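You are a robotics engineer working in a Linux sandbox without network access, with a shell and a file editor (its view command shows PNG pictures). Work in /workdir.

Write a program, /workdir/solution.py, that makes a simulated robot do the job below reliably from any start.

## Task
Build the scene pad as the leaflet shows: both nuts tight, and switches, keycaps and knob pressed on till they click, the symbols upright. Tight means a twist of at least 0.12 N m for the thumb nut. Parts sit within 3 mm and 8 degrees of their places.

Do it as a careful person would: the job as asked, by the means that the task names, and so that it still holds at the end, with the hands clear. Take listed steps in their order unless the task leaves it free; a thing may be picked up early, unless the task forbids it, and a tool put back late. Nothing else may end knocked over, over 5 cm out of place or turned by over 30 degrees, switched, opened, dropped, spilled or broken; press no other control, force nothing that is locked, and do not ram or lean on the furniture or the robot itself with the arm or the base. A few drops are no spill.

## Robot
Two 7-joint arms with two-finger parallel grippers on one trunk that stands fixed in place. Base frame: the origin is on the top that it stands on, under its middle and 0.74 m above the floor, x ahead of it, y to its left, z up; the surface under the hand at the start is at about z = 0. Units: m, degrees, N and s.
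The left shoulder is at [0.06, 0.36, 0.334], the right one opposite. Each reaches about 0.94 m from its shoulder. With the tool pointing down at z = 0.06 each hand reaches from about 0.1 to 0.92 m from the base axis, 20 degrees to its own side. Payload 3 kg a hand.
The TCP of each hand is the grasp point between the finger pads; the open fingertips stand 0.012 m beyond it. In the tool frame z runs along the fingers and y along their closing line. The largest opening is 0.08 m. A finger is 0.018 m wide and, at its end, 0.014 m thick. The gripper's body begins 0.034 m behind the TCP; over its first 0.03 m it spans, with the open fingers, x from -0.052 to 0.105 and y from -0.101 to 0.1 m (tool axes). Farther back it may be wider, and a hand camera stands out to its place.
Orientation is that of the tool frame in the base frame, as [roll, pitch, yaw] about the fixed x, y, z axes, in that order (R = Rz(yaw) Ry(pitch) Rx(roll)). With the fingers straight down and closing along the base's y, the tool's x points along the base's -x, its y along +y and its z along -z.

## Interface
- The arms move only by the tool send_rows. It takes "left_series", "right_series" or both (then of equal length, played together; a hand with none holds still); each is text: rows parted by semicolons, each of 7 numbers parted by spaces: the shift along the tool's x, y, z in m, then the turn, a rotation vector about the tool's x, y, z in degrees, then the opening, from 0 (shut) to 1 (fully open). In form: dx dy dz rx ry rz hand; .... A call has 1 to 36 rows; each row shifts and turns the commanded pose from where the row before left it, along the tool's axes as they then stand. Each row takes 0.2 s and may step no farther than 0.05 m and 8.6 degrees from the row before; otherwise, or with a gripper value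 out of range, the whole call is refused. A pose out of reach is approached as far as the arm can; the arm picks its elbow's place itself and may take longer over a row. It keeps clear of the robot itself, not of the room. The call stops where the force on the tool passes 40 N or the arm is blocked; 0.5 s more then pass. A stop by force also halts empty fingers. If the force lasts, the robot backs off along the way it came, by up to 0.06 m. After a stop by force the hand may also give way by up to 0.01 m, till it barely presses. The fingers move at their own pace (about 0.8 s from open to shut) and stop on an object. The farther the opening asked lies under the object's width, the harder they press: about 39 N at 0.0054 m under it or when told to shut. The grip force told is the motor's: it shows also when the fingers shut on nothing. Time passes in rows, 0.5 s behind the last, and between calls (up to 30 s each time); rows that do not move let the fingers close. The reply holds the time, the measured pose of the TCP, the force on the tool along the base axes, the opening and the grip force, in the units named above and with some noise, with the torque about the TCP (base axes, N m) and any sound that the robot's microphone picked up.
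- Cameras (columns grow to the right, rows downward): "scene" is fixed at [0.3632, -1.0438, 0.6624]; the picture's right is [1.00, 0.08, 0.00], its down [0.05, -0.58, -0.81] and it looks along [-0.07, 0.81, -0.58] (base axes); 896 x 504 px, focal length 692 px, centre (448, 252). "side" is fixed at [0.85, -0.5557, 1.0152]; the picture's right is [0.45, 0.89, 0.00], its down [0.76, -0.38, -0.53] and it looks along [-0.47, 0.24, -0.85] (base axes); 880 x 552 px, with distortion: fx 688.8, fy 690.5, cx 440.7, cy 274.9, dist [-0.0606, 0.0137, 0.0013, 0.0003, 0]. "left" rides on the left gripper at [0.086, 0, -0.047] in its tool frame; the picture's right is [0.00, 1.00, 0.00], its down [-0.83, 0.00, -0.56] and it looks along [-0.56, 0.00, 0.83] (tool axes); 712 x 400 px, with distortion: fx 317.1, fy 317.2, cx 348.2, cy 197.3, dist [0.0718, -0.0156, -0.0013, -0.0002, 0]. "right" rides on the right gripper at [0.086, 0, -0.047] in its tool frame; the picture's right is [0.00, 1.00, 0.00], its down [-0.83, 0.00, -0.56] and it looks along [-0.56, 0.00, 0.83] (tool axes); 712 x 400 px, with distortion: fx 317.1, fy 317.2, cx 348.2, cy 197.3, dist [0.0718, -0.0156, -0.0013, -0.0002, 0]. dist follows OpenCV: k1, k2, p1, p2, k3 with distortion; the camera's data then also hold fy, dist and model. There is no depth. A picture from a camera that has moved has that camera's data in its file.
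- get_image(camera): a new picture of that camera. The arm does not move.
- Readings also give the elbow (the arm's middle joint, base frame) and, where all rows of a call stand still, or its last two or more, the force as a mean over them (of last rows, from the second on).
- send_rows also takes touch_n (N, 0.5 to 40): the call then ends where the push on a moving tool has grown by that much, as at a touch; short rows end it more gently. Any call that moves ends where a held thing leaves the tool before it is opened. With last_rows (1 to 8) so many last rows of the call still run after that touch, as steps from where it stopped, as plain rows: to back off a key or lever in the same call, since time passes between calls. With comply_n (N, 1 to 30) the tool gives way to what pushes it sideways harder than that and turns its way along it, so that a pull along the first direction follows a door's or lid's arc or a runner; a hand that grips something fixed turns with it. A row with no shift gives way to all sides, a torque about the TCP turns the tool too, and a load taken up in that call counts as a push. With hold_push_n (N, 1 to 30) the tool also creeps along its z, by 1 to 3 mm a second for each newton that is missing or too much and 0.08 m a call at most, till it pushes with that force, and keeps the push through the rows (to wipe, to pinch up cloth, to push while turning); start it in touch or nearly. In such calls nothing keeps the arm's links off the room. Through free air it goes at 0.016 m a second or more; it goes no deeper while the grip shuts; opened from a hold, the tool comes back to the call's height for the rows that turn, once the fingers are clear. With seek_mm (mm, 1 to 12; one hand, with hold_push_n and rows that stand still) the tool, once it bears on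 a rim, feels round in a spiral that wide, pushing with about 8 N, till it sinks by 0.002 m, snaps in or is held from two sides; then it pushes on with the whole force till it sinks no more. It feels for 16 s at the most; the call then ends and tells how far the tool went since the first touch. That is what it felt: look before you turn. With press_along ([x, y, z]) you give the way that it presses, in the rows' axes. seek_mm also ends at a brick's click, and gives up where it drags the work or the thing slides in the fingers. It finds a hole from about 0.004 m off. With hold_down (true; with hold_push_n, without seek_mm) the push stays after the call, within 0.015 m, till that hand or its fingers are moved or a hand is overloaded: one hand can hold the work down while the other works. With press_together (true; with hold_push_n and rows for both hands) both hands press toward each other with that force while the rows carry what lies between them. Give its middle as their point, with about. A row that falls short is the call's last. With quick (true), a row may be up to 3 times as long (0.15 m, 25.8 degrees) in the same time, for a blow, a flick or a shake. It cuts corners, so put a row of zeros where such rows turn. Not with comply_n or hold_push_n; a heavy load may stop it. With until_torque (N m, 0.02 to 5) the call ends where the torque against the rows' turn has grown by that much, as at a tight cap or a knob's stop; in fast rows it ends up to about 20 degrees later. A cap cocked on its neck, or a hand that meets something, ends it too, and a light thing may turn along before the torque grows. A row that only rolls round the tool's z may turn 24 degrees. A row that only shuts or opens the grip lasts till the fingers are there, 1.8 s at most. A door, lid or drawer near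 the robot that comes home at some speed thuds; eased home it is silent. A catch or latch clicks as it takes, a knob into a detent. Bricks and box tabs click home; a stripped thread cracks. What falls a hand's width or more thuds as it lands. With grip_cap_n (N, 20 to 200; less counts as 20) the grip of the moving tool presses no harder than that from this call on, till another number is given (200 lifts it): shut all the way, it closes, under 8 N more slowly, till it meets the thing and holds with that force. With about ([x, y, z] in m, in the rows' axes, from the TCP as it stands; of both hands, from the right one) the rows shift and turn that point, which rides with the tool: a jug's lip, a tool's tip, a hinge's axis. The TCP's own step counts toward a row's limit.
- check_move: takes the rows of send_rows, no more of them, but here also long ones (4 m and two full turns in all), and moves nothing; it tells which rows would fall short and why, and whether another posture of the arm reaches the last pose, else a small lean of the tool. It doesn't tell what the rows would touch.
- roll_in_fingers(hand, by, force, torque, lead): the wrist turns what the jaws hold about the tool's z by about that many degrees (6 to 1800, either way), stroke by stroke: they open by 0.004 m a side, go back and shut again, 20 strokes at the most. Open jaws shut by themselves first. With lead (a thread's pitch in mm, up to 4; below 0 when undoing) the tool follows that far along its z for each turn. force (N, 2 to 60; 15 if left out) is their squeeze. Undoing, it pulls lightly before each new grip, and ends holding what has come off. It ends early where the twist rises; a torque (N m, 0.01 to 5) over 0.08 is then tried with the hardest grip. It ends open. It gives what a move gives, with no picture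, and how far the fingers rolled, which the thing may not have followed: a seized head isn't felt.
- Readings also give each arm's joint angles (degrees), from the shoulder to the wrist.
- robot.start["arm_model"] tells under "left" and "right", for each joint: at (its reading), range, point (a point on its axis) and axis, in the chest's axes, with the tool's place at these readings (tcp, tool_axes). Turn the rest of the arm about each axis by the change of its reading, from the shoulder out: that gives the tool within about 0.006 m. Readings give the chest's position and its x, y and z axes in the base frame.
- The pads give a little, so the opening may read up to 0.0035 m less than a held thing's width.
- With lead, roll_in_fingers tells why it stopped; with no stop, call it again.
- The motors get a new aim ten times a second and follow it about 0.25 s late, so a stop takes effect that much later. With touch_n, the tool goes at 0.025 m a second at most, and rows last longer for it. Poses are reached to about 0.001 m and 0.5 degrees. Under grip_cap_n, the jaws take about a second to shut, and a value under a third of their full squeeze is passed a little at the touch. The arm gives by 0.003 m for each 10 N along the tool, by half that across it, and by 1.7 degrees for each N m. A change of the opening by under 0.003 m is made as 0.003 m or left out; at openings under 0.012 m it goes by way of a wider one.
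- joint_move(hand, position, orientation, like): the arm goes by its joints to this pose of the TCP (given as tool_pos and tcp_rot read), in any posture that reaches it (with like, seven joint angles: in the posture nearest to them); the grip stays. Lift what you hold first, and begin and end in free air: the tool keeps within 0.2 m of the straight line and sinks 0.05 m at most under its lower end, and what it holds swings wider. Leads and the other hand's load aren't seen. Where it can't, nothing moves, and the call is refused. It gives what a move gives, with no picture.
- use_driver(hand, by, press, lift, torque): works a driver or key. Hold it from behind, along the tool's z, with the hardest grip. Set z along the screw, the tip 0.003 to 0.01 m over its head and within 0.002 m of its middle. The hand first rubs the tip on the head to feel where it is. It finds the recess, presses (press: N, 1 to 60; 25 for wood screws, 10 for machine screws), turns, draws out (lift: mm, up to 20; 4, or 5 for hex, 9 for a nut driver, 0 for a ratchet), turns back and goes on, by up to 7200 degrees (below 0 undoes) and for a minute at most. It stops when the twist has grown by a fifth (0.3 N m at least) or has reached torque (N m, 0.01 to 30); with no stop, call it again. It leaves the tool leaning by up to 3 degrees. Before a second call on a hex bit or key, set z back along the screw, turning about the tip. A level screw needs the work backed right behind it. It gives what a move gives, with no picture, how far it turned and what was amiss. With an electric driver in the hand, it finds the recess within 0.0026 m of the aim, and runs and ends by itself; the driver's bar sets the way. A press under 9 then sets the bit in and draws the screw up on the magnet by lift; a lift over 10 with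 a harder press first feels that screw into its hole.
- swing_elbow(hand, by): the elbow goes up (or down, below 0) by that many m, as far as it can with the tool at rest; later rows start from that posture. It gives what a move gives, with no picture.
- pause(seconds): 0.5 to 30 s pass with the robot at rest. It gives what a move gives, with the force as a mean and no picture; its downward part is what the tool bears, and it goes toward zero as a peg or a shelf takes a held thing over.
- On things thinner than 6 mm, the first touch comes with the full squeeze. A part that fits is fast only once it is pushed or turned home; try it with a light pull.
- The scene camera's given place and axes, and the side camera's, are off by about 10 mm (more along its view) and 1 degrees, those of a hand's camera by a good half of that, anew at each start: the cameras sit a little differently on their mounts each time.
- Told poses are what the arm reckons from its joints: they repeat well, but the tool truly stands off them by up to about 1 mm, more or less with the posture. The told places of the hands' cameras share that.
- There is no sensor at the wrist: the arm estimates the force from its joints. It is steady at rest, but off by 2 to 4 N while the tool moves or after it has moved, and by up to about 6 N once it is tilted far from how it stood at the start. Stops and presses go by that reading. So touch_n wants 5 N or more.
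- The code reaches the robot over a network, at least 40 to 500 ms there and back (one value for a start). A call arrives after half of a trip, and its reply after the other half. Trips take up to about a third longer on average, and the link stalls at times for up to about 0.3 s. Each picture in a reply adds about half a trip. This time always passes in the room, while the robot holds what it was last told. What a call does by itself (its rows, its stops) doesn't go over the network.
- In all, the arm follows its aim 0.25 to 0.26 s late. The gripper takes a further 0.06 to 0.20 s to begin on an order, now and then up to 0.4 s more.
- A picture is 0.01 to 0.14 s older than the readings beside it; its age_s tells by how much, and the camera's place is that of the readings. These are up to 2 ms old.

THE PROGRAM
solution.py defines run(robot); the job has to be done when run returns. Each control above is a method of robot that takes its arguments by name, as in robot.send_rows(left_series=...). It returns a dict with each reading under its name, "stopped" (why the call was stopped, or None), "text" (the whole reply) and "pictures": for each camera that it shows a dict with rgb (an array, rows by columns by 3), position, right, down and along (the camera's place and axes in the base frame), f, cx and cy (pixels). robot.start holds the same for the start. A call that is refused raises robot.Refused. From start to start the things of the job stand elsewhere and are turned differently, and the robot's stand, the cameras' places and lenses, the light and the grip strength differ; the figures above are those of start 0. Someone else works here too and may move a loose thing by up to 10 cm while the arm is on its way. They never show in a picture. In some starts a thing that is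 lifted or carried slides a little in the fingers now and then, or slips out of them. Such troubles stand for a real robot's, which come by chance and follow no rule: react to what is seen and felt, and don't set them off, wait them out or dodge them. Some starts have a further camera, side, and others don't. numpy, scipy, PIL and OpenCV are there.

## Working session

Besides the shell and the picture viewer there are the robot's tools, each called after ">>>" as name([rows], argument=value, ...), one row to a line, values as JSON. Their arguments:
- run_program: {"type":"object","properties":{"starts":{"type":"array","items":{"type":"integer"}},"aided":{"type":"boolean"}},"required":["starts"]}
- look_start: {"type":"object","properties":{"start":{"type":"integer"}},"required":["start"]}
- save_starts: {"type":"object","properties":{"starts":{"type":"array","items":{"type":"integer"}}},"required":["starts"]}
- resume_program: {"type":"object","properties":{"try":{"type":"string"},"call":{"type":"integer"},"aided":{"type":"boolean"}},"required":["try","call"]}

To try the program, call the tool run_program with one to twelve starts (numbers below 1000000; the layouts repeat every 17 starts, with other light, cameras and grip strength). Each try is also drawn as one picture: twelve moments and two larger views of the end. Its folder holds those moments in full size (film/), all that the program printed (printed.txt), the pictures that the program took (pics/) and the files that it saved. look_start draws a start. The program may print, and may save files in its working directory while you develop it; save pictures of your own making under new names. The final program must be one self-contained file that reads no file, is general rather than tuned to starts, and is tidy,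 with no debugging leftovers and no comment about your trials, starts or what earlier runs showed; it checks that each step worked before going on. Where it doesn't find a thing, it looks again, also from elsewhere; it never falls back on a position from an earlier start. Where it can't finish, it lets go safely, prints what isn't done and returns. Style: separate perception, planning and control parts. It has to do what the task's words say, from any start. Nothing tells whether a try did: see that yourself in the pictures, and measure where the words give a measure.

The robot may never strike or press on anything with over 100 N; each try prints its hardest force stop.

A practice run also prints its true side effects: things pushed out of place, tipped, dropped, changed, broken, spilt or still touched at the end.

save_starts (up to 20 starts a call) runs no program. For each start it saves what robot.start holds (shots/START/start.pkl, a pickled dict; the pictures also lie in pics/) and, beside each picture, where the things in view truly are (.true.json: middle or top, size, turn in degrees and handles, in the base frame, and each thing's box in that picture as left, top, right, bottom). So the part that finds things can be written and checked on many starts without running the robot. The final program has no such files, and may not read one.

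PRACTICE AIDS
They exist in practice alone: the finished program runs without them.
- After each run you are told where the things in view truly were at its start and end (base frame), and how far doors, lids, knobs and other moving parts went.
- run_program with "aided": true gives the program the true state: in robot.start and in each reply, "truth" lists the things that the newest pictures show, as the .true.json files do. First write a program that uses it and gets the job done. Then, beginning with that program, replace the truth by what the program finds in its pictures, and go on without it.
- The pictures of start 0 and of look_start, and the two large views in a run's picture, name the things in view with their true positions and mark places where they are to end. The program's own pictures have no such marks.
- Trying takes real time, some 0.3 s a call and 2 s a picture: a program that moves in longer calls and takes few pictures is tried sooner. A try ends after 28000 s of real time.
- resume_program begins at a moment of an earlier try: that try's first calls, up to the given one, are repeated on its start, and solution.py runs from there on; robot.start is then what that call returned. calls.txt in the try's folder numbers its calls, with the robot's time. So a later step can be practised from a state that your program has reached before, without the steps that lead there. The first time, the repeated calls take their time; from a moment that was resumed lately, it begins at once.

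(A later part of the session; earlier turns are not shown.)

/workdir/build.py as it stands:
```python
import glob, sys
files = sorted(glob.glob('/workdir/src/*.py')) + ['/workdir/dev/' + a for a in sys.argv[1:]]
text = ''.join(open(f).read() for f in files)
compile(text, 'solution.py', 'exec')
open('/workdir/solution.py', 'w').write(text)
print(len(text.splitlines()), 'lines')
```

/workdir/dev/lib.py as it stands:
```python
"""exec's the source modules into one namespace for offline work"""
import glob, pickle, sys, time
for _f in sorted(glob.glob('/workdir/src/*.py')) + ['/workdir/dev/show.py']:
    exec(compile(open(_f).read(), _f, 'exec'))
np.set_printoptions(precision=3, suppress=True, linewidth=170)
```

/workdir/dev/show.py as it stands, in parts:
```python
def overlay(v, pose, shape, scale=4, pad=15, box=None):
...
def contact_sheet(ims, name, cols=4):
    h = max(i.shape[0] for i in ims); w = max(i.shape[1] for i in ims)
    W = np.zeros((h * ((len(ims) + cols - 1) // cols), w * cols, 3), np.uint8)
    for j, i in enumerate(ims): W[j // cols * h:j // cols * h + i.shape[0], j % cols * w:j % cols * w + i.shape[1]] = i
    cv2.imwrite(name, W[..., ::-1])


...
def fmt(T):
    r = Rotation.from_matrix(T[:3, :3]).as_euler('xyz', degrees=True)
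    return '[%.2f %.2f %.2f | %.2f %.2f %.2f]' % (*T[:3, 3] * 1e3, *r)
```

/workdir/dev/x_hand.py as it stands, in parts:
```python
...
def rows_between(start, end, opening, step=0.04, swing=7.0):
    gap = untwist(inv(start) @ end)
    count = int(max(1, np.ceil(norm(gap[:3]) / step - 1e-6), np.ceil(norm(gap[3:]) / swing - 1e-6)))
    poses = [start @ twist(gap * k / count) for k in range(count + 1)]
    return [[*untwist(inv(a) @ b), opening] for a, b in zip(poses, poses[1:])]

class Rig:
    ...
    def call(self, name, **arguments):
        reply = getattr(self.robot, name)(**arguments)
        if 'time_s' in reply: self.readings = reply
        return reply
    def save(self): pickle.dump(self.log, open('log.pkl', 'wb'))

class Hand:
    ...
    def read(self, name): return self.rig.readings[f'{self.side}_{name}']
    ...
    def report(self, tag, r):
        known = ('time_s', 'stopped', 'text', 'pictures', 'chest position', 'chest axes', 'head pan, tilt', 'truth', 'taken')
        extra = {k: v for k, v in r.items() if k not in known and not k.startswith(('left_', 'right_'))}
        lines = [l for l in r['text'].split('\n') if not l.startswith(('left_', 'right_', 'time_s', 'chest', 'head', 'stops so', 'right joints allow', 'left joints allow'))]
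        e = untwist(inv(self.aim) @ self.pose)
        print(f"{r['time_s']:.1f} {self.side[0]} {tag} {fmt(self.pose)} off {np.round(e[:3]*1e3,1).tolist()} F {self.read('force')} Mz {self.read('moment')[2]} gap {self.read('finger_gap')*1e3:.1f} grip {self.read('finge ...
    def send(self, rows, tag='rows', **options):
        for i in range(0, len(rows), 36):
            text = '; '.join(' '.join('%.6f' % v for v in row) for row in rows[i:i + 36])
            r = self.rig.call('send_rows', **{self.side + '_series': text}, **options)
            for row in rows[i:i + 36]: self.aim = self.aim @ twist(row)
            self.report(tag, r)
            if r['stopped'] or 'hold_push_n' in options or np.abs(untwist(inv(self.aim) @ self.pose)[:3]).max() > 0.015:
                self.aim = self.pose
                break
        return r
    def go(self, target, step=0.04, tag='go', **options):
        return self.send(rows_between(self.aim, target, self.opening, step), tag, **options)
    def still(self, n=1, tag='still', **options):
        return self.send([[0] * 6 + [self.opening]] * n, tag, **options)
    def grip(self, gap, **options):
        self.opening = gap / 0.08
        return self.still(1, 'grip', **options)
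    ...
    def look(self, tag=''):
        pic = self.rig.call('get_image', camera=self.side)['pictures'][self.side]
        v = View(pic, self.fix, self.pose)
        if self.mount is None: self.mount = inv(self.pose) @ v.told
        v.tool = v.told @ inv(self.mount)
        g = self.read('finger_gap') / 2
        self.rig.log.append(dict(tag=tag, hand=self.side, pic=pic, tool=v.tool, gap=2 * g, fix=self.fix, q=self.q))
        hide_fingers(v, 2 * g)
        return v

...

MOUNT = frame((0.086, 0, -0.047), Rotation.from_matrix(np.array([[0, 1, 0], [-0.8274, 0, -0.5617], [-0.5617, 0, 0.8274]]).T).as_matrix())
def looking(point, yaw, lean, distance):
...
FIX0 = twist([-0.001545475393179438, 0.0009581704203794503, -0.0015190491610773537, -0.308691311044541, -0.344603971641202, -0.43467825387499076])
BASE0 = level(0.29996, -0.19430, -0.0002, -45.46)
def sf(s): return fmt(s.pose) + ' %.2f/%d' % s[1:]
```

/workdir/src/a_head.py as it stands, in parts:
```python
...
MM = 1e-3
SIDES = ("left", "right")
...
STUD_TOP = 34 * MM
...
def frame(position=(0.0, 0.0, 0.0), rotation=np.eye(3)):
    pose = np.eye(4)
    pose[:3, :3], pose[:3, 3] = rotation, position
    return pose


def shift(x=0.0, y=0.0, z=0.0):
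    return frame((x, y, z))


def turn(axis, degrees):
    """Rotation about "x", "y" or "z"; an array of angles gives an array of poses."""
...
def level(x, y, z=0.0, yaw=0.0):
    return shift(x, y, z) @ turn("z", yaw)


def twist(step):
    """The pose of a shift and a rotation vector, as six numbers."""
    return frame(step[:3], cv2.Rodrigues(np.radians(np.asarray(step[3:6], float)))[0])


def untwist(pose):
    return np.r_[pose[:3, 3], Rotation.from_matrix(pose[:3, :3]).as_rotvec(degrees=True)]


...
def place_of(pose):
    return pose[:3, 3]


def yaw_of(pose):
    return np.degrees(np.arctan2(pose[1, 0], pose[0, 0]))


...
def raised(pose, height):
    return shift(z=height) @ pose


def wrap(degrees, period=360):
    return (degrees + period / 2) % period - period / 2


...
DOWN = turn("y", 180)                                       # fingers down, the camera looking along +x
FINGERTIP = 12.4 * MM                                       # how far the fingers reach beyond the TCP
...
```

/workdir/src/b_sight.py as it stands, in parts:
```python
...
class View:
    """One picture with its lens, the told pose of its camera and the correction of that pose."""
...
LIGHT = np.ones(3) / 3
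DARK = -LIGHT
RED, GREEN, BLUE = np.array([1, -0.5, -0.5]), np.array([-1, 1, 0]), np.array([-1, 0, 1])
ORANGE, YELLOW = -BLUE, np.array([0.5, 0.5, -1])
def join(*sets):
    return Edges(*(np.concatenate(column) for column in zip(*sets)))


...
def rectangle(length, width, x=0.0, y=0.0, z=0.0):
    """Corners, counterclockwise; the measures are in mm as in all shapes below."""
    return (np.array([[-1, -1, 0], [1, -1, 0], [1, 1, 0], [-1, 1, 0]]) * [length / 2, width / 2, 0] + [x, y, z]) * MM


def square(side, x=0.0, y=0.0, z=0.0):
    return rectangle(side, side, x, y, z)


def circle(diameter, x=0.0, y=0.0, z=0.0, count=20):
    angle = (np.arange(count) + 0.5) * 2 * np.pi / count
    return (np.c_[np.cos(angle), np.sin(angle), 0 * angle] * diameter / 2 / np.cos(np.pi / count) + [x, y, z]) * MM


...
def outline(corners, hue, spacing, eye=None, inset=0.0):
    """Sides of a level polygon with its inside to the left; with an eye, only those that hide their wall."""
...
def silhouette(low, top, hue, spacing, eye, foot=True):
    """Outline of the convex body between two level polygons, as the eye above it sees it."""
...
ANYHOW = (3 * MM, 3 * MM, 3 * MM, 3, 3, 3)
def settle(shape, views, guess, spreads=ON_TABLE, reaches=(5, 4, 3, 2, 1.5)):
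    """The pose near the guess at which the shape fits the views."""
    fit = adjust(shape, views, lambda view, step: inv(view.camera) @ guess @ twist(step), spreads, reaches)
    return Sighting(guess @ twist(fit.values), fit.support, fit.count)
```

>>> resume_program(try="runs/007_start0", call=36)

```text
start 0: the program ran to its end; ended at 72 s after 22 calls; force stops 1, the hardest at 40 N; side effects: pad plate is still touched; picture: runs/008_start0/film.png
truly, at the start (base frame, m): scene pad board middle [0.399, -0.084, 0.012], turned -39.0 degrees; switch plate middle [0.204, 0.007, 0.015], turned -23.0 degrees; thumb nut middle [0.428, -0.256, 0.006], turned 136.0 degrees; thumb nut middle [0.505, -0.188, 0.006], turned 92.0 degrees; key switch middle [0.317, -0.329, 0.008], turned -54.0 degrees; key switch middle [0.395, -0.42, 0.008], turned 49.0 degrees; key switch middle [0.464, -0.313, 0.008], turned 138.0 degrees; key switch middle [0.433, -0.211, 0.008], turned -68.0 degrees; key switch middle [0.258, -0.416, 0.008], turned 111.0 degrees; key switch middle [0.223, -0.282, 0.008], turned 42.0 degrees; record keycap middle [0.217, -0.465, 0.005], turned -7.0 degrees; play keycap middle [0.55, -0.365, 0.005], turned 21.0 degrees; pause keycap middle [0.492, -0.407, 0.005], turned -6.0 degrees; stop keycap middle [0.399, -0.285, 0.005], turned 77.0 degrees; plus keycap middle [0.347, -0.402, 0.005], turned 143.0 degrees; minus keycap middle [0.555, -0.211, 0.005], turned 10.0 degrees
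truly, at the end (base frame, m): scene pad board middle [0.301, -0.195, 0.024], turned -45.0 degrees; switch plate middle [0.299, -0.196, 0.037], turned -45.0 degrees; thumb nut middle [0.428, -0.256, 0.006], turned 136.0 degrees; thumb nut middle [0.505, -0.188, 0.006], turned 92.0 degrees; key switch middle [0.317, -0.329, 0.008], turned -54.0 degrees; key switch middle [0.395, -0.42, 0.008], turned 49.0 degrees; key switch middle [0.464, -0.313, 0.008], turned 138.0 degrees; key switch middle [0.433, -0.211, 0.008], turned -68.0 degrees; key switch middle [0.258, -0.416, 0.008], turned 111.0 degrees; key switch middle [0.223, -0.282, 0.008], turned 42.0 degrees; record keycap middle [0.217, -0.465, 0.005], turned -7.0 degrees; play keycap middle [0.55, -0.365, 0.005], turned 21.0 degrees; pause keycap middle [0.492, -0.407, 0.005], turned -6.0 degrees; stop keycap middle [0.399, -0.285, 0.005], turned 77.0 degrees; plus keycap middle [0.347, -0.402, 0.005], turned 143.0 degrees; minus keycap middle [0.555, -0.211, 0.005], turned 10.0 degrees
o far': '1, the hardest at 40 N'}
plate [203.71 6.87 11.56 | 0.11 0.08 -23.16] 1.00/135
59.2 r go [222.90 -2.70 42.40 | 179.70 0.10 157.10] off [0.6, -1.2, 1.5] F [1.3, 2.2, 0.2] Mz 0.21 gap 79.9 grip 0.0  {"right joints allow a turn about the tool's z of": [20.0, -280.0], 'stops so far': '1, the hardest at 40 N'}
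plate [203.86 6.84 12.06 | 0.12 -0.00 -23.14] 1.00/137
61.3 r go [222.90 -3.10 23.50 | 179.70 0.10 157.10] off [0.6, -1.6, 1.0] F [-1.0, -0.1, 0.0] Mz 0.26 gap 79.9 grip 0.1  {"right joints allow a turn about the tool's z of": [10.0, -270.0], 'stops so far': '1, the hardest at 40 N'}
63.2 r grip [222.80 -3.00 23.50 | 179.70 0.10 157.10] off [0.7, -1.6, 1.0] F [-1.3, -0.8, 2.0] Mz 0.32 gap 57.2 grip 39.3  {"right joints allow a turn about the tool's z of": [10.0, -270.0], 'stops so far': '1, the hardest at 40 N'}
plate [202.94 5.56 11.65 | 0.14 -0.01 -23.86] 1.00/96
held [21.94 -0.56 11.68 | 179.91 -0.05 -178.99]
65.0 r go [222.90 -2.60 83.10 | 179.70 0.10 157.10] off [0.8, -1.2, 1.4] F [-1.1, 0.6, -1.3] Mz 0.09 gap 57.2 grip 39.4  {"right joints allow a turn about the tool's z of": [80.0, -290.0], 'stops so far': '1, the hardest at 40 N'}
held [21.93 -0.57 11.83 | 179.95 -0.01 -178.99] (np.float64(1.0), 96)
68.4 r go [314.30 -210.40 71.50 | 179.90 -0.10 135.50] off [0.4, -0.5, 0.1] F [-0.9, 0.6, -2.2] Mz 0.28 gap 57.2 grip 38.4  {"right joints allow a turn about the tool's z of": [90.0, -300.0], 'stops so far': '1, the hardest at 40 N'}
held [21.90 -0.56 11.81 | 179.93 -0.04 -178.98] (np.float64(0.9791666666666666), 96)
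70.1 r go [314.30 -210.20 50.10 | 179.90 0.00 135.60] off [0.5, -0.4, 0.5] F [-0.4, 0.5, 0.2] Mz 0.23 gap 57.2 grip 38.8  {"right joints allow a turn about the tool's z of": [100.0, -260.0], 'stops so far': '1, the hardest at 40 N'}
held [21.89 -0.56 11.76 | 179.96 -0.06 -178.99] (np.float64(0.9895833333333334), 96)
plate on base [0.31 -1.44 38.66 | -0.08 0.16 0.06]
72.1 r go [314.00 -210.40 45.60 | 179.90 -0.10 135.60] off [0.6, -0.7, -20.0] F [-1.1, 1.2, 1.0] Mz 0.19 gap 57.2 grip 39.5 stopped in row 5 (right hand): the force on the tool changed by as much as was asked {"right joints allow a turn about the tool's z of": [100.0, -230.0], 'stops so far': '1, the hardest at 40 N', 'stopped in row 5 (right hand)': "the force on the tool changed by as much as was asked; the commanded pose now lies on the row's line, as far along as the tool got"}
plate on base [0.07 -1.61 33.83 | -0.02 0.03 0.13] (np.float64(0.9894736842105263), 95)
```

```bash
cd /workdir; python - <<'E'
s=open('dev/x_hand.py').read()
s=s.replace(", extra or '')",")")
s+='''
def exact(R, target, tol=0.00025, back=0.008, tries=5):
    R.go(raised(target, back)); 
    for k in range(tries):
        R.go(raised(R.aim, -back), 0.004)
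        miss = inv(R.pose) @ target; e = untwist(miss)
        print('   miss', np.round(e[:3] * 1e3, 2), np.round(e[3:], 2))
        if norm(e[:2]) < tol and abs(e[5]) < 0.12: break
        if k < tries - 1: R.go(raised(R.aim @ miss, back))
'''
open('dev/x_hand.py','w').write(s)
E
tail -5 runs/008_start0/calls.txt
cat > dev/x3.py <<'E'

def run(robot):
    rig = Rig(robot); R = rig.right; R.fix = FIX0; base = BASE0; ims = []
    held = inv(frame((0.02189, -0.00056, 0.01176), Rotation.from_euler('xyz', (179.96, -0.06, -178.99), degrees=True).as_matrix()))
    def where():
        v = R.look('placed'); s = settle(plate_edges, [v], v.tool @ held, ANYHOW); print('plate on base', fmt(inv(base) @ s.pose), 'held', fmt(inv(s.pose) @ v.tool))
    R.still(2, 'seek', hold_push_n=8, seek_mm=3); where()
    R.go(raised(R.aim, -0.02), 0.002, touch_n=8); where()
    R.go(base @ shift(z=0.045) @ inv(held), 0.004)
    for dx, dy, yaw in [(0, 0, 0), (0, 0.6, 0), (0, -0.6, 0), (0, 1, 0), (0, -1, 0), (1, 0, 0), (0, 0, 0.7), (0, 0, -0.7)]:
        print('try', dx, dy, yaw)
        exact(R, base @ level(dx * MM, dy * MM, 0.037, yaw) @ inv(held))
        R.go(raised(R.aim, -0.025), 0.002, touch_n=6); where()
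        R.go(raised(R.aim, 0.042 - (R.pose @ held)[2, 3]), 0.004)
E
python build.py show.py x_hand.py x3.py
```

```text
54 68.7 s get_image
55 70.1 s send_rows
56 70.3 s get_image
57 72.1 s send_rows
58 72.3 s get_image
602 lines
```

>>> resume_program(try="runs/008_start0", call=57)

```text
start 0: the program ran to its end; ended at 183 s after 93 calls; force stops 1, the hardest at 40 N; side effects: pad plate is still touched; picture: runs/009_start0/film.png
truly, at the start (base frame, m): scene pad board middle [0.399, -0.084, 0.012], turned -39.0 degrees; switch plate middle [0.204, 0.007, 0.015], turned -23.0 degrees; thumb nut middle [0.428, -0.256, 0.006], turned 136.0 degrees; thumb nut middle [0.505, -0.188, 0.006], turned 92.0 degrees; key switch middle [0.317, -0.329, 0.008], turned -54.0 degrees; key switch middle [0.395, -0.42, 0.008], turned 49.0 degrees; key switch middle [0.464, -0.313, 0.008], turned 138.0 degrees; key switch middle [0.433, -0.211, 0.008], turned -68.0 degrees; key switch middle [0.258, -0.416, 0.008], turned 111.0 degrees; key switch middle [0.223, -0.282, 0.008], turned 42.0 degrees; record keycap middle [0.217, -0.465, 0.005], turned -7.0 degrees; play keycap middle [0.55, -0.365, 0.005], turned 21.0 degrees; pause keycap middle [0.492, -0.407, 0.005], turned -6.0 degrees; stop keycap middle [0.399, -0.285, 0.005], turned 77.0 degrees; plus keycap middle [0.347, -0.402, 0.005], turned 143.0 degrees; minus keycap middle [0.555, -0.211, 0.005], turned 10.0 degrees
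truly, at the end (base frame, m): scene pad board middle [0.301, -0.195, 0.024], turned -45.0 degrees; switch plate middle [0.299, -0.196, 0.046], turned -45.0 degrees; thumb nut middle [0.428, -0.256, 0.006], turned 136.0 degrees; thumb nut middle [0.505, -0.188, 0.006], turned 92.0 degrees; key switch middle [0.317, -0.329, 0.008], turned -54.0 degrees; key switch middle [0.395, -0.42, 0.008], turned 49.0 degrees; key switch middle [0.464, -0.313, 0.008], turned 138.0 degrees; key switch middle [0.433, -0.211, 0.008], turned -68.0 degrees; key switch middle [0.258, -0.416, 0.008], turned 111.0 degrees; key switch middle [0.223, -0.282, 0.008], turned 42.0 degrees; record keycap middle [0.217, -0.465, 0.005], turned -7.0 degrees; play keycap middle [0.55, -0.365, 0.005], turned 21.0 degrees; pause keycap middle [0.492, -0.407, 0.005], turned -6.0 degrees; stop keycap middle [0.399, -0.285, 0.005], turned 77.0 degrees; plus keycap middle [0.347, -0.402, 0.005], turned 143.0 degrees; minus keycap middle [0.555, -0.211, 0.005], turned 10.0 degrees
8.60 | 179.90 0.20 136.70] off [-0.2, 0.0, -0.2] F [0.2, 0.7, -1.2] Mz 0.34 gap 57.2 grip 38.8 
   miss [-0.29 -0.15  0.04] [0.06 0.26 0.45]
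165.2 r go [314.70 -210.00 35.20 | 179.90 -0.20 136.60] off [-0.1, -0.3, -11.8] F [0.4, 0.4, 1.1] Mz 0.32 gap 57.2 grip 39.3 stopped in row 10 (right hand): the force on the tool changed by as much as was asked
plate on base [0.21 -1.16 25.24 | 0.07 7.19 1.43] held [19.84 0.33 12.68 | -179.95 7.09 -179.33]
167.3 r go [314.80 -210.30 53.60 | 179.90 -0.20 136.70] off [-0.3, -0.1, 0.1] F [0.0, 0.6, -2.5] Mz -0.14 gap 57.2 grip 38.7 
try 0 0 -0.7
168.2 r go [315.10 -210.40 56.70 | 179.90 0.30 134.70] off [-0.2, 0.3, -0.1] F [-1.1, -0.7, -1.9] Mz -0.08 gap 57.2 grip 38.9 
169.3 r go [315.10 -209.90 48.90 | 179.80 0.30 134.90] off [0.1, 0.7, -0.3] F [1.6, 2.3, 0.0] Mz 0.35 gap 57.2 grip 39.2 
   miss [-0.14 -0.68  0.34] [0.16 0.36 0.05]
170.2 r go [314.40 -211.30 56.10 | -179.80 0.00 134.80] off [-0.2, -0.1, 0.1] F [0.1, 0.4, -1.4] Mz 0.0 gap 57.2 grip 39.0 
171.3 r go [315.20 -210.90 48.30 | -179.90 0.00 135.00] off [-0.5, 0.7, -0.1] F [1.5, 1.8, -0.7] Mz 0.32 gap 57.2 grip 38.8 
   miss [ 0.64 -0.04 -0.26] [-0.14  0.06  0.15]
172.3 r go [313.90 -210.50 56.10 | 180.00 -0.30 134.60] off [0.1, 0.1, 0.4] F [-0.3, 1.3, -2.0] Mz 0.14 gap 57.2 grip 39.2 
173.4 r go [314.40 -210.50 49.00 | 179.90 -0.20 134.70] off [-0.3, 0.5, -0.5] F [1.3, 2.9, 0.3] Mz 0.3 gap 57.2 grip 39.1 
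   miss [-0.21  0.24  0.44] [ 0.06 -0.14 -0.15]
174.3 r go [314.40 -210.50 56.00 | 180.00 -0.30 134.60] off [-0.1, 0.2, 0.0] F [-0.7, 0.8, -1.3] Mz 0.07 gap 57.2 grip 39.2 
175.4 r go [314.60 -210.50 48.30 | 179.90 -0.30 134.60] off [-0.2, 0.4, -0.3] F [0.0, 0.3, -1.3] Mz 0.26 gap 57.2 grip 39.3 
   miss [-0.06  0.1  -0.26] [ 0.06 -0.24 -0.25]
176.4 r go [314.30 -211.00 56.50 | 179.80 0.30 135.00] off [-0.3, -0.3, -0.2] F [0.0, -0.4, -0.6] Mz 0.06 gap 57.2 grip 38.9 
177.5 r go [314.20 -210.60 48.40 | 179.80 0.20 135.00] off [0.0, -0.1, -0.1] F [-0.3, 1.7, -0.1] Mz 0.21 gap 57.2 grip 38.5 
   miss [-0.28  0.45 -0.16] [0.16 0.26 0.15]
180.3 r go [314.40 -210.70 31.90 | 179.90 0.30 134.90] off [-0.1, -0.0, -8.6] F [0.0, -0.3, 1.2] Mz 0.3 gap 57.2 grip 38.5 stopped in row 10 (right hand): the force on the tool changed by as much as was asked
plate on base [0.49 -1.43 21.44 | 0.13 4.35 -0.22] held [20.25 0.31 12.44 | -179.95 4.63 -179.40]
182.5 r go [314.10 -210.60 54.60 | 179.90 0.20 134.90] off [0.3, -0.1, -0.7] F [0.1, 0.7, -1.6] Mz -0.06 gap 57.2 grip 39.0
```

```bash
cd /workdir; grep -v " go .* grip [0-9.]* $" runs/009_start0/printed.txt | cut -c1-420
```

```text
76.1 r seek [314.20 -209.10 28.00 | 179.90 0.00 135.60] off [0.7, 0.9, 17.8] F [-0.3, 0.1, 0.0] Mz 0.3 gap 57.2 grip 39.1 the right tool went since the first touch: [0.0003, 0.0013, -0.0177] / stopped in row 2 (right hand): the force on the tool passed its limit at 40 N (the readings are from after the stop); the commanded pose is now the measured one
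plate on base [-0.50 -0.59 16.22 | 0.09 0.06 0.16] held [21.03 0.31 12.00 | 179.99 0.06 -179.10]
77.7 r go [314.30 -209.20 27.90 | 179.90 0.00 135.60] off [-0.1, 0.0, -19.9] F [-0.2, -0.5, 1.4] Mz 0.25 gap 57.2 grip 38.8 stopped in row 3 (right hand): the force on the tool changed by as much as was asked
plate on base [-0.38 -0.57 16.03 | 0.10 0.04 0.17] held [21.04 0.32 11.98 | 179.97 0.03 -179.11]
try 0 0 0
   miss [-0.36 -0.34 -0.16] [ 0.06 -0.04  0.05]
   miss [ 0.35 -0.05 -0.16] [0.06 0.06 0.05]
   miss [-0.01 -0.41  0.34] [-0.24 -0.14 -0.25]
   miss [-0.15  0.44  0.24] [-0.04  0.06  0.05]
   miss [ 0.28 -0.41 -0.76] [-0.04  0.16  0.05]
94.2 r go [315.10 -210.00 27.70 | 179.90 0.00 135.60] off [0.2, 0.7, -4.4] F [-0.7, 1.2, 1.3] Mz 0.32 gap 57.2 grip 38.6 stopped in row 13 (right hand): the force on the tool changed by as much as was asked
plate on base [0.75 -0.95 16.09 | 0.07 0.06 0.19] held [21.02 0.32 12.01 | 179.98 0.12 -179.13]
try 0 0.6 0
   miss [-0.08 -0.16  0.14] [-0.04  0.06  0.05]
102.0 r go [315.30 -210.10 27.50 | 179.90 0.00 135.60] off [-0.1, -0.2, -3.9] F [1.3, 0.9, -0.4] Mz 0.11 gap 57.2 grip 39.2 stopped in row 13 (right hand): the force on the tool changed by as much as was asked
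plate on base [0.75 -0.94 16.01 | 0.05 0.08 0.19] held [21.02 0.31 12.00 | 179.96 0.13 -179.13]
try 0 -0.6 0
   miss [-0.    0.12  0.54] [0.06 0.06 0.05]
108.0 r go [314.20 -210.90 45.50 | -180.00 0.00 135.60] off [0.1, -0.3, -21.9] F [-1.2, 0.6, -0.1] Mz 0.17 gap 57.2 grip 39.2 stopped in row 4 (right hand): the force on the tool changed by as much as was asked
plate on base [0.64 -2.14 33.91 | 0.06 0.02 0.19] held [21.01 0.35 11.98 | -179.98 0.08 -179.11]
try 0 1 0
   miss [-0.22 -0.47  0.64] [-0.04  0.06  0.05]
   miss [ 0.41 -0.25 -0.36] [ 0.26 -0.14 -0.25]
   miss [-0.16  0.45 -0.16] [-0.24 -0.24  0.25]
   miss [ 0.34 -0.33  0.14] [ 0.06  0.16 -0.35]
   miss [-0.51  0.09  0.14] [0.06 0.16 0.25]
123.2 r go [315.30 -210.00 27.90 | 179.80 0.10 135.80] off [-0.4, 0.1, -4.6] F [0.5, 0.8, -0.2] Mz 0.25 gap 57.2 grip 38.8 stopped in row 13 (right hand): the force on the tool changed by as much as was asked
plate on base [0.91 -0.76 16.32 | 0.18 -0.01 0.35] held [21.05 0.34 11.91 | -179.97 0.08 -179.15]
try 0 -1 0
   miss [-0.35 -0.07 -0.26] [-0.24 -0.14 -0.25]
   miss [ 0.01 -0.42  0.44] [0.06 0.16 0.25]
   miss [ 0.07 -0.21 -0.66] [-0.24 -0.14 -0.35]
   miss [0.14 0.   0.34] [0.06 0.16 0.15]
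   miss [ 0.07 -0.07  0.14] [ 0.46 -0.24  0.25]
137.4 r go [314.40 -211.50 45.30 | 179.50 -0.20 135.70] off [-0.3, 0.6, -21.6] F [-0.3, -0.7, 0.1] Mz 0.2 gap 57.2 grip 39.1 stopped in row 4 (right hand): the force on the tool changed by as much as was asked
plate on base [0.99 -2.46 33.93 | 0.51 0.05 0.32] held [21.04 0.36 11.95 | -179.96 -0.12 -179.15]
try 1 0 0
   miss [-1.   -0.15 -0.16] [-0.34 -0.14  0.15]
   miss [ 0.55  0.29 -0.06] [ 0.06  0.26 -0.35]
   miss [-0.02 -0.13  0.44] [-0.34 -0.14  0.15]
   miss [-0.08 -0.2  -0.66] [ 0.46 -0.14  0.25]
   miss [-0.09 -0.21  0.34] [-0.24 -0.04 -0.35]
150.8 r go [315.20 -210.50 44.70 | -179.80 -0.20 135.20] off [1.2, 0.3, -20.7] F [-0.9, 2.1, 0.2] Mz 0.37 gap 57.2 grip 38.8 stopped in row 4 (right hand): the force on the tool changed by as much as was asked
plate on base [0.86 -0.77 33.26 | -0.16 0.03 -0.14] held [21.05 0.37 11.94 | -179.92 -0.11 -179.17]
try 0 0 0.7
   miss [ 0.7  -0.13  0.24] [ 0.06  0.26 -0.05]
   miss [ 0.48  0.22 -0.06] [ 0.06  0.26 -0.05]
   miss [-0.36 -0.65  0.14] [ 0.06 -0.44 -0.05]
   miss [-0.31  0.7  -0.16] [-0.24 -0.04 -0.05]
   miss [-0.29 -0.15  0.04] [0.06 0.26 0.45]
165.2 r go [314.70 -210.00 35.20 | 179.90 -0.20 136.60] off [-0.1, -0.3, -11.8] F [0.4, 0.4, 1.1] Mz 0.32 gap 57.2 grip 39.3 stopped in row 10 (right hand): the force on the tool changed by as much as was asked
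plate on base [0.21 -1.16 25.24 | 0.07 7.19 1.43] held [19.84 0.33 12.68 | -179.95 7.09 -179.33]
try 0 0 -0.7
   miss [-0.14 -0.68  0.34] [0.16 0.36 0.05]
   miss [ 0.64 -0.04 -0.26] [-0.14  0.06  0.15]
   miss [-0.21  0.24  0.44] [ 0.06 -0.14 -0.15]
   miss [-0.06  0.1  -0.26] [ 0.06 -0.24 -0.25]
   miss [-0.28  0.45 -0.16] [0.16 0.26 0.15]
180.3 r go [314.40 -210.70 31.90 | 179.90 0.30 134.90] off [-0.1, -0.0, -8.6] F [0.0, -0.3, 1.2] Mz 0.3 gap 57.2 grip 38.5 stopped in row 10 (right hand): the force on the tool changed by as much as was asked
plate on base [0.49 -1.43 21.44 | 0.13 4.35 -0.22] held [20.25 0.31 12.44 | -179.95 4.63 -179.40]
```

```bash
cd /workdir; head -14 runs/008_start0/printed.txt | cut -c1-170; cd dev; python - <<'E'
from lib import *
for s in range(0,17,2):
    st=pickle.load(open(f'../shots/{s}/start.pkl','rb'))
    for h in SIDES:
        T=frame(st[h+'_tool_pos'],Rotation.from_euler('xyz',st[h+'_tcp_rot'],degrees=True).as_matrix())
        p=st['pictures'][h]
        print(s,h,fmt(inv(T)@View(p).told),p['f'],p['rgb'].shape,end=' ; ')
    print()
E
grep -n "" ../runs/009_start0/calls.txt | sed -n '56,64p'
```

```text
48.3 r go [328.00 -221.60 28.50 | 179.80 0.40 -135.10] off [-0.1, 0.1, -2.7] F [-1.5, 1.1, 9.3] Mz 0.27 gap 10.8 grip 39.3  {"right joints allow a turn about the tool's z
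board on base [0.30 0.17 14.24 | -0.42 -0.03 -0.47] (np.float64(0.7341772151898734), 79)
50.2 r grip [328.00 -221.60 28.50 | 179.70 0.40 -135.10] off [-0.1, 0.1, -2.7] F [-0.7, 0.3, 1.3] Mz 0.09 gap 29.9 grip 0.0  {"right joints allow a turn about the tool's 
51.3 r go [327.30 -221.80 85.30 | 179.60 0.50 -135.20] off [0.6, 0.4, 0.5] F [-0.3, -0.4, -1.2] Mz -0.05 gap 29.9 grip 0.0  {"right joints allow a turn about the tool's z
board on base [0.49 0.65 14.09 | -0.51 0.06 -0.19] (np.float64(0.8923076923076924), 130)
55.0 r go [315.10 -209.70 81.80 | 180.00 0.20 134.80] off [0.4, -0.0, 0.4] F [0.1, 0.8, -0.8] Mz 0.21 gap 79.9 grip 0.2  {"right joints allow a turn about the tool's z of
board on base [-2.33 0.00 14.43 | -0.59 -1.19 -0.56] (np.float64(0.6470588235294118), 102)
base [302.77 -197.10 -1.12 | 0.94 -0.11 -45.49] 0.65/238
57.5 r go [222.20 -2.10 93.50 | -179.90 0.40 157.20] off [1.7, -1.3, 0.9] F [-0.2, -0.3, 0.1] Mz 0.02 gap 79.9 grip 0.1  {"right joints allow a turn about the tool's z of
plate [203.71 6.87 11.56 | 0.11 0.08 -23.16] 1.00/135
59.2 r go [222.90 -2.70 42.40 | 179.70 0.10 157.10] off [0.6, -1.2, 1.5] F [1.3, 2.2, 0.2] Mz 0.21 gap 79.9 grip 0.0  {"right joints allow a turn about the tool's z of": 
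plate [203.86 6.84 12.06 | 0.12 -0.00 -23.14] 1.00/137
61.3 r go [222.90 -3.10 23.50 | 179.70 0.10 157.10] off [0.6, -1.6, 1.0] F [-1.0, -0.1, 0.0] Mz 0.26 gap 79.9 grip 0.1  {"right joints allow a turn about the tool's z of"
63.2 r grip [222.80 -3.00 23.50 | 179.70 0.10 157.10] off [0.7, -1.6, 1.0] F [-1.3, -0.8, 2.0] Mz 0.32 gap 57.2 grip 39.3  {"right joints allow a turn about the tool's z 
0 left [86.00 -0.70 -47.20 | -34.17 0.11 90.05] 317.1 (400, 712, 3) ; 0 right [86.50 -0.50 -47.40 | -34.20 0.13 90.06] 317.1 (400, 712, 3) ; 
2 left [84.88 -0.53 -47.35 | -34.27 0.13 90.00] 317.1 (400, 712, 3) ; 2 right [87.18 -0.83 -46.05 | -34.31 0.12 89.92] 317.1 (400, 712, 3) ; 
4 left [85.70 0.65 -47.20 | -34.31 -0.11 89.99] 317.1 (400, 712, 3) ; 4 right [85.40 0.40 -47.00 | -34.30 -0.12 89.90] 317.1 (400, 712, 3) ; 
6 left [86.00 0.45 -47.20 | -34.27 0.10 90.10] 317.1 (400, 712, 3) ; 6 right [83.20 0.80 -43.70 | -34.25 0.08 90.03] 317.1 (400, 712, 3) ; 
8 left [85.80 -0.20 -47.40 | -34.23 0.01 90.10] 317.1 (400, 712, 3) ; 8 right [86.40 -0.32 -47.40 | -34.24 -0.07 90.08] 317.1 (400, 712, 3) ; 
10 left [85.10 -0.05 -47.50 | -34.14 0.05 90.00] 317.1 (400, 712, 3) ; 10 right [85.30 -0.75 -47.10 | -34.21 -0.01 90.01] 317.1 (400, 712, 3) ; 
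12 left [85.30 -0.20 -47.50 | -34.16 0.01 89.98] 317.1 (400, 712, 3) ; 12 right [85.90 -0.90 -47.10 | -34.20 0.05 89.98] 317.1 (400, 712, 3) ; 
14 left [85.90 1.15 -47.20 | -34.32 -0.15 89.89] 317.1 (400, 712, 3) ; 14 right [84.80 0.40 -47.30 | -34.33 -0.11 89.83] 317.1 (400, 712, 3) ; 
16 left [85.80 -0.75 -47.20 | -34.14 0.00 90.13] 317.1 (400, 712, 3) ; 16 right [86.70 -0.33 -47.20 | -34.16 0.06 90.16] 317.1 (400, 712, 3) ; 
56:56 70.3 s get_image
57:57 72.1 s send_rows
58:58 76.1 s send_rows
59:59 76.3 s get_image
60:60 77.7 s send_rows
61:61 77.9 s get_image
62:62 80.4 s send_rows
63:63 81.3 s send_rows
64:64 82.4 s send_rows
```

```bash
cd /workdir/dev; python - <<'E'
from lib import *
for run in ('006_start9','004_start4'):
    log=pickle.load(open(f'../runs/{run}/log.pkl','rb'))
    for l in log[::3]:
        h=l.get('hand','right'); st=l['r']
        T=frame(st[h+'_tool_pos'],Rotation.from_euler('xyz',st[h+'_tcp_rot'],degrees=True).as_matrix())
        print(h,fmt(inv(T)@View(l['pic']).told),l['pic'].get('age_s'))
E
```

```text
right [85.47 -0.82 -47.20 | -34.05 0.04 90.07] 0.037
right [86.08 -0.13 -46.85 | -34.22 -0.01 90.04] 0.041
right [86.16 -1.21 -47.67 | -34.18 0.01 90.02] 0.043
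right [86.32 -1.11 -47.59 | -34.27 0.02 90.02] 0.045
right [86.09 -1.21 -47.60 | -34.17 0.02 90.02] 0.03
right [86.30 0.19 -48.12 | -34.20 -0.11 90.03] 0.037
right [86.63 0.51 -47.24 | -34.29 -0.09 90.05] 0.033
right [86.74 -0.09 -47.24 | -34.39 0.05 89.93] 0.028
left [85.41 0.36 -46.86 | -34.24 -0.04 89.86] 0.024
left [86.10 0.58 -46.93 | -34.28 0.09 90.11] 0.032
left [85.54 0.70 -46.95 | -34.27 0.06 90.02] 0.029
left [86.07 0.15 -47.30 | -34.41 0.11 90.15] 0.018
left [86.64 0.21 -46.86 | -34.20 -0.01 89.93] 0.034
left [86.00 0.68 -47.22 | -34.09 -0.06 90.02] 0.036Traceback (most recent call last):
  File "<stdin>", line 5, in <module>
KeyError: 'r'
```

```bash
cd /workdir; cat >> dev/x_hand.py <<'E'
import builtins
_LOG = open('log.txt', 'w')
def print(*a, **k): builtins.print(*a, **k, file=_LOG, flush=True)
E
cat > dev/x4.py <<'E'

def run(robot):
    rig = Rig(robot); R = rig.right; R.fix = FIX0; base = BASE0; ims = []
    R.grip(0.08); R.go(raised(R.aim, 0.06))
    for x, y, z, yaw in [(0.3, -0.2, 0.1, -45), (0.3, -0.2, 0.1, 45), (0.3, -0.2, 0.06, 45), (0.4, -0.35, 0.06, 0), (0.4, -0.35, 0.06, -90), (0.25, -0.05, 0.1, 0), (0.3, -0.2, 0.1, -45)]:
        R.go(level(x, y, z, yaw) @ DOWN)
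        p0 = R.pose; v0 = R.look(); rig.call('pause', seconds=0.5); p1 = R.pose; v1 = R.look(); rig.call('pause', seconds=2); p2 = R.pose; v2 = R.look()
        print('   ', fmt(inv(p0) @ v0.told), fmt(inv(p1) @ v1.told), fmt(inv(p2) @ v2.told))
        print('    creep', fmt(inv(p0) @ p1), fmt(inv(p1) @ p2), 'cam', fmt(inv(v0.told) @ v1.told), fmt(inv(v1.told) @ v2.told))
        if x == 0.3:
            for v in (v0, v1, v2): print('      plate', sf(settle(plate_edges, [v], base @ shift(z=0.0156), ANYHOW)))
E
python build.py show.py x_hand.py x4.py
```

```text
602 lines
```

>>> resume_program(try="runs/009_start0", call=60)

```text
start 0: the program ran to its end; ended at 131 s after 44 calls; force stops 1, the hardest at 40 N; side effects: none; picture: runs/010_start0/film.png
truly, at the start (base frame, m): scene pad board middle [0.399, -0.084, 0.012], turned -39.0 degrees; switch plate middle [0.204, 0.007, 0.015], turned -23.0 degrees; thumb nut middle [0.428, -0.256, 0.006], turned 136.0 degrees; thumb nut middle [0.505, -0.188, 0.006], turned 92.0 degrees; key switch middle [0.317, -0.329, 0.008], turned -54.0 degrees; key switch middle [0.395, -0.42, 0.008], turned 49.0 degrees; key switch middle [0.464, -0.313, 0.008], turned 138.0 degrees; key switch middle [0.433, -0.211, 0.008], turned -68.0 degrees; key switch middle [0.258, -0.416, 0.008], turned 111.0 degrees; key switch middle [0.223, -0.282, 0.008], turned 42.0 degrees; record keycap middle [0.217, -0.465, 0.005], turned -7.0 degrees; play keycap middle [0.55, -0.365, 0.005], turned 21.0 degrees; pause keycap middle [0.492, -0.407, 0.005], turned -6.0 degrees; stop keycap middle [0.399, -0.285, 0.005], turned 77.0 degrees; plus keycap middle [0.347, -0.402, 0.005], turned 143.0 degrees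; minus keycap middle [0.555, -0.211, 0.005], turned 10.0 degrees
truly, at the end (base frame, m): scene pad board middle [0.301, -0.194, 0.024], turned -45.0 degrees; switch plate middle [0.3, -0.194, 0.018], turned -45.0 degrees; thumb nut middle [0.428, -0.256, 0.006], turned 136.0 degrees; thumb nut middle [0.505, -0.188, 0.006], turned 92.0 degrees; key switch middle [0.317, -0.329, 0.008], turned -54.0 degrees; key switch middle [0.395, -0.42, 0.008], turned 49.0 degrees; key switch middle [0.464, -0.313, 0.008], turned 138.0 degrees; key switch middle [0.433, -0.211, 0.008], turned -68.0 degrees; key switch middle [0.258, -0.416, 0.008], turned 111.0 degrees; key switch middle [0.223, -0.282, 0.008], turned 42.0 degrees; record keycap middle [0.217, -0.465, 0.005], turned -7.0 degrees; play keycap middle [0.55, -0.365, 0.005], turned 21.0 degrees; pause keycap middle [0.492, -0.407, 0.005], turned -6.0 degrees; stop keycap middle [0.399, -0.285, 0.005], turned 77.0 degrees; plus keycap middle [0.347, -0.402, 0.005], turned 143.0 degrees; minus keycap middle [0.555, -0.211, 0.005], turned 10.0 degrees
```

```bash
cd /workdir; cut -c1-220 runs/010_start0/log.txt
```

```text
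79.0 r grip [314.50 -209.10 27.90 | 179.90 0.00 135.60] off [-0.0, -0.0, 0.1] F [0.0, -0.5, -0.1] Mz 0.25 gap 79.9 grip 0.1 
80.2 r go [314.50 -209.80 87.40 | 179.90 -0.10 135.60] off [-0.5, -0.5, 0.6] F [0.0, 0.1, -0.6] Mz -0.06 gap 79.9 grip 0.1 
81.1 r go [300.40 -199.80 99.80 | 179.80 0.00 135.00] off [-0.1, 0.4, 0.2] F [0.0, 0.5, -1.0] Mz 0.1 gap 79.9 grip 0.0 
    [85.84 -0.68 -47.00 | -34.07 -0.01 89.97] [85.91 -0.69 -47.00 | -34.06 0.08 90.05] [85.91 -0.69 -47.10 | -34.06 0.08 90.05]
    creep [-0.14 0.14 0.10 | 0.10 0.00 -0.10] [-0.00 0.00 0.00 | -0.00 0.00 0.00] cam [0.07 0.00 0.12 | 0.02 0.00 -0.02] [0.00 0.06 -0.08 | -0.00 0.00 0.00]
      plate [299.39 -194.04 15.29 | 0.20 0.06 -45.10] 1.00/147
      plate [299.40 -194.02 15.20 | 0.22 0.04 -45.10] 1.00/147
      plate [299.40 -194.03 15.29 | 0.24 0.05 -45.10] 1.00/147
89.3 r go [299.90 -200.30 99.90 | 179.90 0.00 -135.10] off [0.3, -0.1, 0.1] F [0.3, 0.6, 0.2] Mz -0.07 gap 79.9 grip 0.2 
    [86.69 0.21 -47.10 | -34.33 0.14 90.19] [86.54 -0.02 -47.25 | -34.23 0.14 90.07] [86.54 -0.02 -47.25 | -34.23 0.14 90.07]
    creep [0.00 -0.00 0.00 | -0.00 -0.10 0.20] [0.00 0.00 0.00 | 0.00 0.00 0.00] cam [0.07 0.06 0.04 | -0.00 -0.04 0.06] [0.00 0.00 0.00 | 0.00 -0.00 -0.00]
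      plate [298.98 -194.22 15.89 | 0.16 0.04 -45.15] 0.97/157
      plate [299.00 -194.19 15.83 | 0.11 0.04 -45.16] 0.97/157
      plate [299.01 -194.19 15.83 | 0.12 0.04 -45.16] 0.97/157
95.8 r go [299.90 -199.80 59.30 | 179.90 0.00 -135.30] off [-0.1, 0.2, 0.7] F [-0.2, -0.9, 0.9] Mz 0.23 gap 79.9 grip 0.2 
    [86.83 -0.23 -47.30 | -34.33 0.14 90.07] [86.83 -0.09 -47.00 | -34.32 0.14 90.06] [86.83 -0.09 -47.00 | -34.32 0.14 90.06]
    creep [0.14 -0.14 -0.40 | 0.00 0.00 0.00] [-0.00 0.00 -0.00 | 0.00 0.00 0.00] cam [-0.00 -0.06 -0.16 | 0.01 -0.00 -0.01] [0.00 -0.00 0.00 | 0.00 -0.00 0.00]
      plate [298.84 -194.36 15.53 | 0.17 0.11 -45.12] 0.99/145
      plate [298.83 -194.36 15.56 | 0.18 0.11 -45.12] 0.99/145
      plate [298.82 -194.35 15.56 | 0.17 0.10 -45.13] 0.99/145
102.8 r go [399.80 -351.10 60.00 | -179.80 -0.20 179.60] off [0.2, -1.1, 0.0] F [-0.7, 0.2, -0.2] Mz -0.09 gap 79.9 grip 0.0 
    [86.37 0.24 -46.40 | -34.21 0.08 89.94] [86.48 -0.55 -47.35 | -34.15 0.16 90.06] [86.48 -0.55 -47.35 | -34.15 0.16 90.07]
    creep [-0.10 1.00 0.70 | 0.10 -0.10 -0.20] [-0.00 0.00 0.00 | -0.00 0.00 0.00] cam [-0.00 -0.03 -0.14 | -0.04 0.03 -0.08] [-0.00 -0.00 0.00 | 0.00 -0.00 -0.00]
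111.0 r go [399.80 -350.40 59.30 | -179.70 0.10 89.80] off [-0.4, -0.2, 0.7] F [-0.5, -0.2, -0.1] Mz 0.06 gap 79.9 grip 0.0 
    [85.42 -0.85 -47.35 | -34.08 -0.02 89.94] [85.42 -0.65 -47.35 | -34.07 -0.02 90.08] [85.42 -0.65 -47.35 | -34.07 -0.02 90.08]
    creep [0.00 0.00 0.00 | -0.00 -0.00 -0.20] [0.00 0.00 0.00 | 0.00 0.00 -0.00] cam [-0.10 -0.00 0.00 | 0.01 0.03 -0.05] [-0.00 0.00 -0.00 | 0.00 0.00 0.00]
119.3 r go [250.20 -49.70 100.00 | 179.90 -0.10 180.00] off [-0.2, 0.3, 0.0] F [-0.1, -0.7, 0.3] Mz 0.08 gap 79.9 grip 0.0 
    [86.08 -0.42 -47.25 | -34.12 0.22 90.18] [86.46 -0.34 -47.10 | -34.20 0.15 90.07] [86.36 -0.34 -47.10 | -34.21 0.15 90.07]
    creep [-0.50 -0.50 -0.00 | -0.10 0.10 0.20] [0.00 0.00 0.00 | -0.00 0.00 -0.00] cam [-0.20 0.17 0.11 | 0.02 -0.03 0.09] [0.00 0.08 0.06 | -0.01 0.00 -0.00]
126.3 r go [299.70 -200.50 100.00 | 179.90 -0.30 134.70] off [-0.1, -0.6, 0.0] F [-0.6, 2.3, -0.4] Mz 0.05 gap 79.9 grip 0.1 
    [85.88 -0.72 -47.35 | -34.15 0.01 89.99] [85.58 -0.71 -47.40 | -34.08 0.10 90.11] [85.58 -0.71 -47.40 | -34.08 0.10 90.11]
    creep [0.50 0.21 0.00 | 0.10 -0.10 -0.20] [0.00 0.00 0.00 | -0.00 0.00 0.00] cam [-0.00 -0.29 -0.07 | -0.03 0.03 -0.07] [0.00 -0.00 -0.00 | -0.00 0.00 -0.00]
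      plate [299.59 -194.25 15.50 | 0.30 0.06 -45.10] 1.00/147
      plate [299.52 -194.25 15.44 | 0.35 0.03 -45.10] 1.00/147
      plate [299.51 -194.24 15.46 | 0.29 0.05 -45.09] 0.99/147
```

```bash
cd /workdir; cat >> src/c_shapes.py <<'E'


def nut_edges(eye):
    return join(silhouette(circle(17.6, z=2.2), circle(17.6, z=11), YELLOW, 3, eye),
                outline(circle(5.5, z=11, count=10), DARK, 3))


def switch_edges(eye):
    return join(outline(square(12.8, z=11.3), LIGHT, 1.5, inset=1),
                outline(square(6.6, z=11.4)[::-1], -RED, 1.5, eye, 0.6),
                outline(square(15.6, z=5)[::-1], DARK, 1.5, eye, 1.5),
                outline(square(13.9)[::-1], LIGHT, 1.5, eye, 1.5))


PLUS = np.array([(x * c - y * s, x * s + y * c, 10) for c, s in ((1, 0), (0, 1), (-1, 0), (0, -1))
                 for x, y in ((5, -1.5), (5, 1.5), (1.5, 1.5))]) * MM
# For each cap: the hue of its body against grey, the hue of its symbol against its body, and the symbol.
CAP_LOOKS = {
    "record": (RED, (0, 0.5, 0.5), [circle(8.8, z=10, count=16)]),
    "play": (GREEN, LIGHT, [np.array([(-3, -4.7, 10), (5.6, 0, 10), (-3, 4.7, 10)]) * MM]),
    "pause": (YELLOW, DARK, [rectangle(2.5, 8.6, x, z=10) for x in (-2.3, 2.3)]),
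    "stop": (DARK, LIGHT, [square(7.7, z=10)]),
    "plus": (BLUE, LIGHT, [PLUS]),
    "minus": (-GREEN / 2 + BLUE * 0.8, LIGHT, [rectangle(10, 3, z=10)]),
}


def cap_edges(name, eye):
    body, ink, symbol = CAP_LOOKS[name]
    return join(silhouette(square(17.6), square(15.2, z=9.4), body, 1.5, eye),
                *(outline(corners, ink, 1.3, inset=0.5) for corners in symbol))


def knob_edges(eye):
    return silhouette(circle(20), circle(20, z=16), DARK, 3, eye)
E
python - <<'E'
s=open('dev/x_hand.py').read()
s=s.replace("if self.mount is None: self.mount = inv(self.pose) @ v.told\n        v.tool = v.told @ inv(self.mount)","v.tool = v.told @ inv(MOUNT)")
s=s.replace("Rotation.from_matrix(np.array([[0, 1, 0], [-0.8274, 0, -0.5617], [-0.5617, 0, 0.8274]]).T).as_matrix())","Rotation.from_euler('xyz', (-34.2, 0, 90), degrees=True).as_matrix())")
s=s.replace("return self.send(rows_between(self.aim, target, self.opening, step), tag, **options)","return self.send(rows_between(self.aim, target, self.opening, step) + ([] if options else [[0] * 6 + [self.opening]]), tag, **options)")
s=s.replace("            self.report(tag, r)\n","            if tag != 'go' or options or r['stopped']: self.report(tag, r)\n")
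s+='''
PLATE0 = level(0.29925, -0.1942, 0.0155, -45.12)
PAD0 = PLATE0 @ shift(z=-0.0156)
def servo(R, want, tol=0.0003, back=0.006, tries=5):
    """want(view) -> wanted tool pose in the view's frame; approach from above"""
    for k in range(tries):
        v = R.look('servo'); miss = inv(v.tool) @ want(v); e = untwist(miss)
        print('   miss', np.round(e[:3] * 1e3, 2), np.round(e[3:], 2))
        if norm(e[:2]) < tol and abs(e[5]) < 0.4 or k == tries - 1: return v
        T = R.aim @ twist(e * [1, 1, 0.5, 0.5, 0.5, 1])
        R.send(rows_between(R.aim, raised(T, back), R.opening) + [[0] * 6 + [R.opening]] + rows_between(raised(T, back), T, R.opening, 0.004) + [[0] * 6 + [R.opening]], 'go')
def fetch(R, shape, guess, G, ims, gap=0.04):
    R.opening = gap / 0.08
    R.go(raised(R.aim, max(0, 0.07 - R.aim[2, 3])))
    T = raised(guess @ G, 0.03)
    R.go(T @ turn('z', 90) if abs(wrap(yaw_of(T @ turn('z', 90)) - 180)) < abs(wrap(yaw_of(T @ turn('z', -90)) - 180)) else T @ turn('z', -90)); a = R.look('part')
    R.go(T); b = R.look('part')
    s = settle(shape, [a, b], guess, (3e-3, 3e-3, 2e-3, 0.1, 0.1, 5), (8, 5, 4, 3, 2, 1.5)); print('part', sf(s))
    for v in (a, b): print('   alone', sf(settle(shape, [v], s.pose, (3e-3, 3e-3, 3e-3, 0.1, 0.1, 5)))); ims.append(overlay(v, s.pose, shape, 4))
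    R.go(raised(s.pose @ G, 0.01))
    servo(R, lambda v: raised(s.pose @ G, 0.01))
    R.go(raised(R.aim, -0.01), 0.004)
    R.grip(0); v = R.look('held'); held = inv(v.tool) @ s.pose; print('expected', fmt(held))
    h = settle(shape, [v], s.pose, (1e-3, 1e-3, 1e-3, 0.1, 0.1, 3)); print('held', fmt(inv(v.tool) @ h.pose), h[1:])
    R.go(raised(R.aim, 0.06), 0.02); v = R.look('held')
    h = settle(shape, [v], v.tool @ held, (1e-3, 1e-3, 1e-3, 0.1, 0.1, 3)); print('held', fmt(inv(v.tool) @ h.pose), h[1:])
    ims.append(overlay(v, h.pose, shape, 4))
    held[1, 3] = 0
    return held
def plate_in(v):
    s = settle(plate_edges, [v], PLATE0, (1e-3, 1e-3, 1e-3, 0.3, 0.3, 0.5), (4, 3, 2, 1.5)); print('   plate', sf(s)); return s.pose
'''
open('dev/x_hand.py','w').write(s)
E
cat > dev/x5.py <<'E'

def run(robot):
    rig = Rig(robot); R = rig.right; R.fix = FIX0; ims = []
    G = shift(z=FINGERTIP + 3 * MM) @ DOWN
    held = fetch(R, nut_edges, level(0.428, -0.256, 0, -45), G, ims)
    held = frame(place_of(held), inv(G)[:3, :3])
    at = shift(0.07, 0.012, STUD_TOP - 0.0156 + 0.004)
    R.go(raised(PLATE0 @ at @ inv(held), 0.02)); R.go(PLATE0 @ at @ inv(held), 0.005)
    v = servo(R, lambda v: plate_in(v) @ at @ inv(held)); ims.append(cv2.resize(v.rgb[200:400, 200:500].astype(np.uint8), None, fx=2, fy=2))
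    def z(): print('      nut z %.2f' % ((R.pose @ held)[2, 3] * 1e3))
    R.go(raised(R.aim, -0.02), 0.001, touch_n=5); z()
    v = R.look(); ims.append(cv2.resize(v.rgb[200:400, 200:500].astype(np.uint8), None, fx=2, fy=2))
    for k in range(2):
        r = rig.call('roll_in_fingers', hand='right', by=720, lead=0.8, torque=0.2); R.report('roll', r); R.aim = R.pose; z()
        v = R.look(); ims.append(cv2.resize(v.rgb[200:400, 200:500].astype(np.uint8), None, fx=2, fy=2))
    contact_sheet(ims, 'x.png', 4)
    rig.save()
E
python build.py show.py x_hand.py x5.py; sed -n '60,64p' runs/010_start0/calls.txt
```

```text
673 lines
60 77.7 s send_rows
61 79.0 s send_rows
62 80.2 s send_rows
63 81.1 s send_rows
64 81.3 s get_image
```

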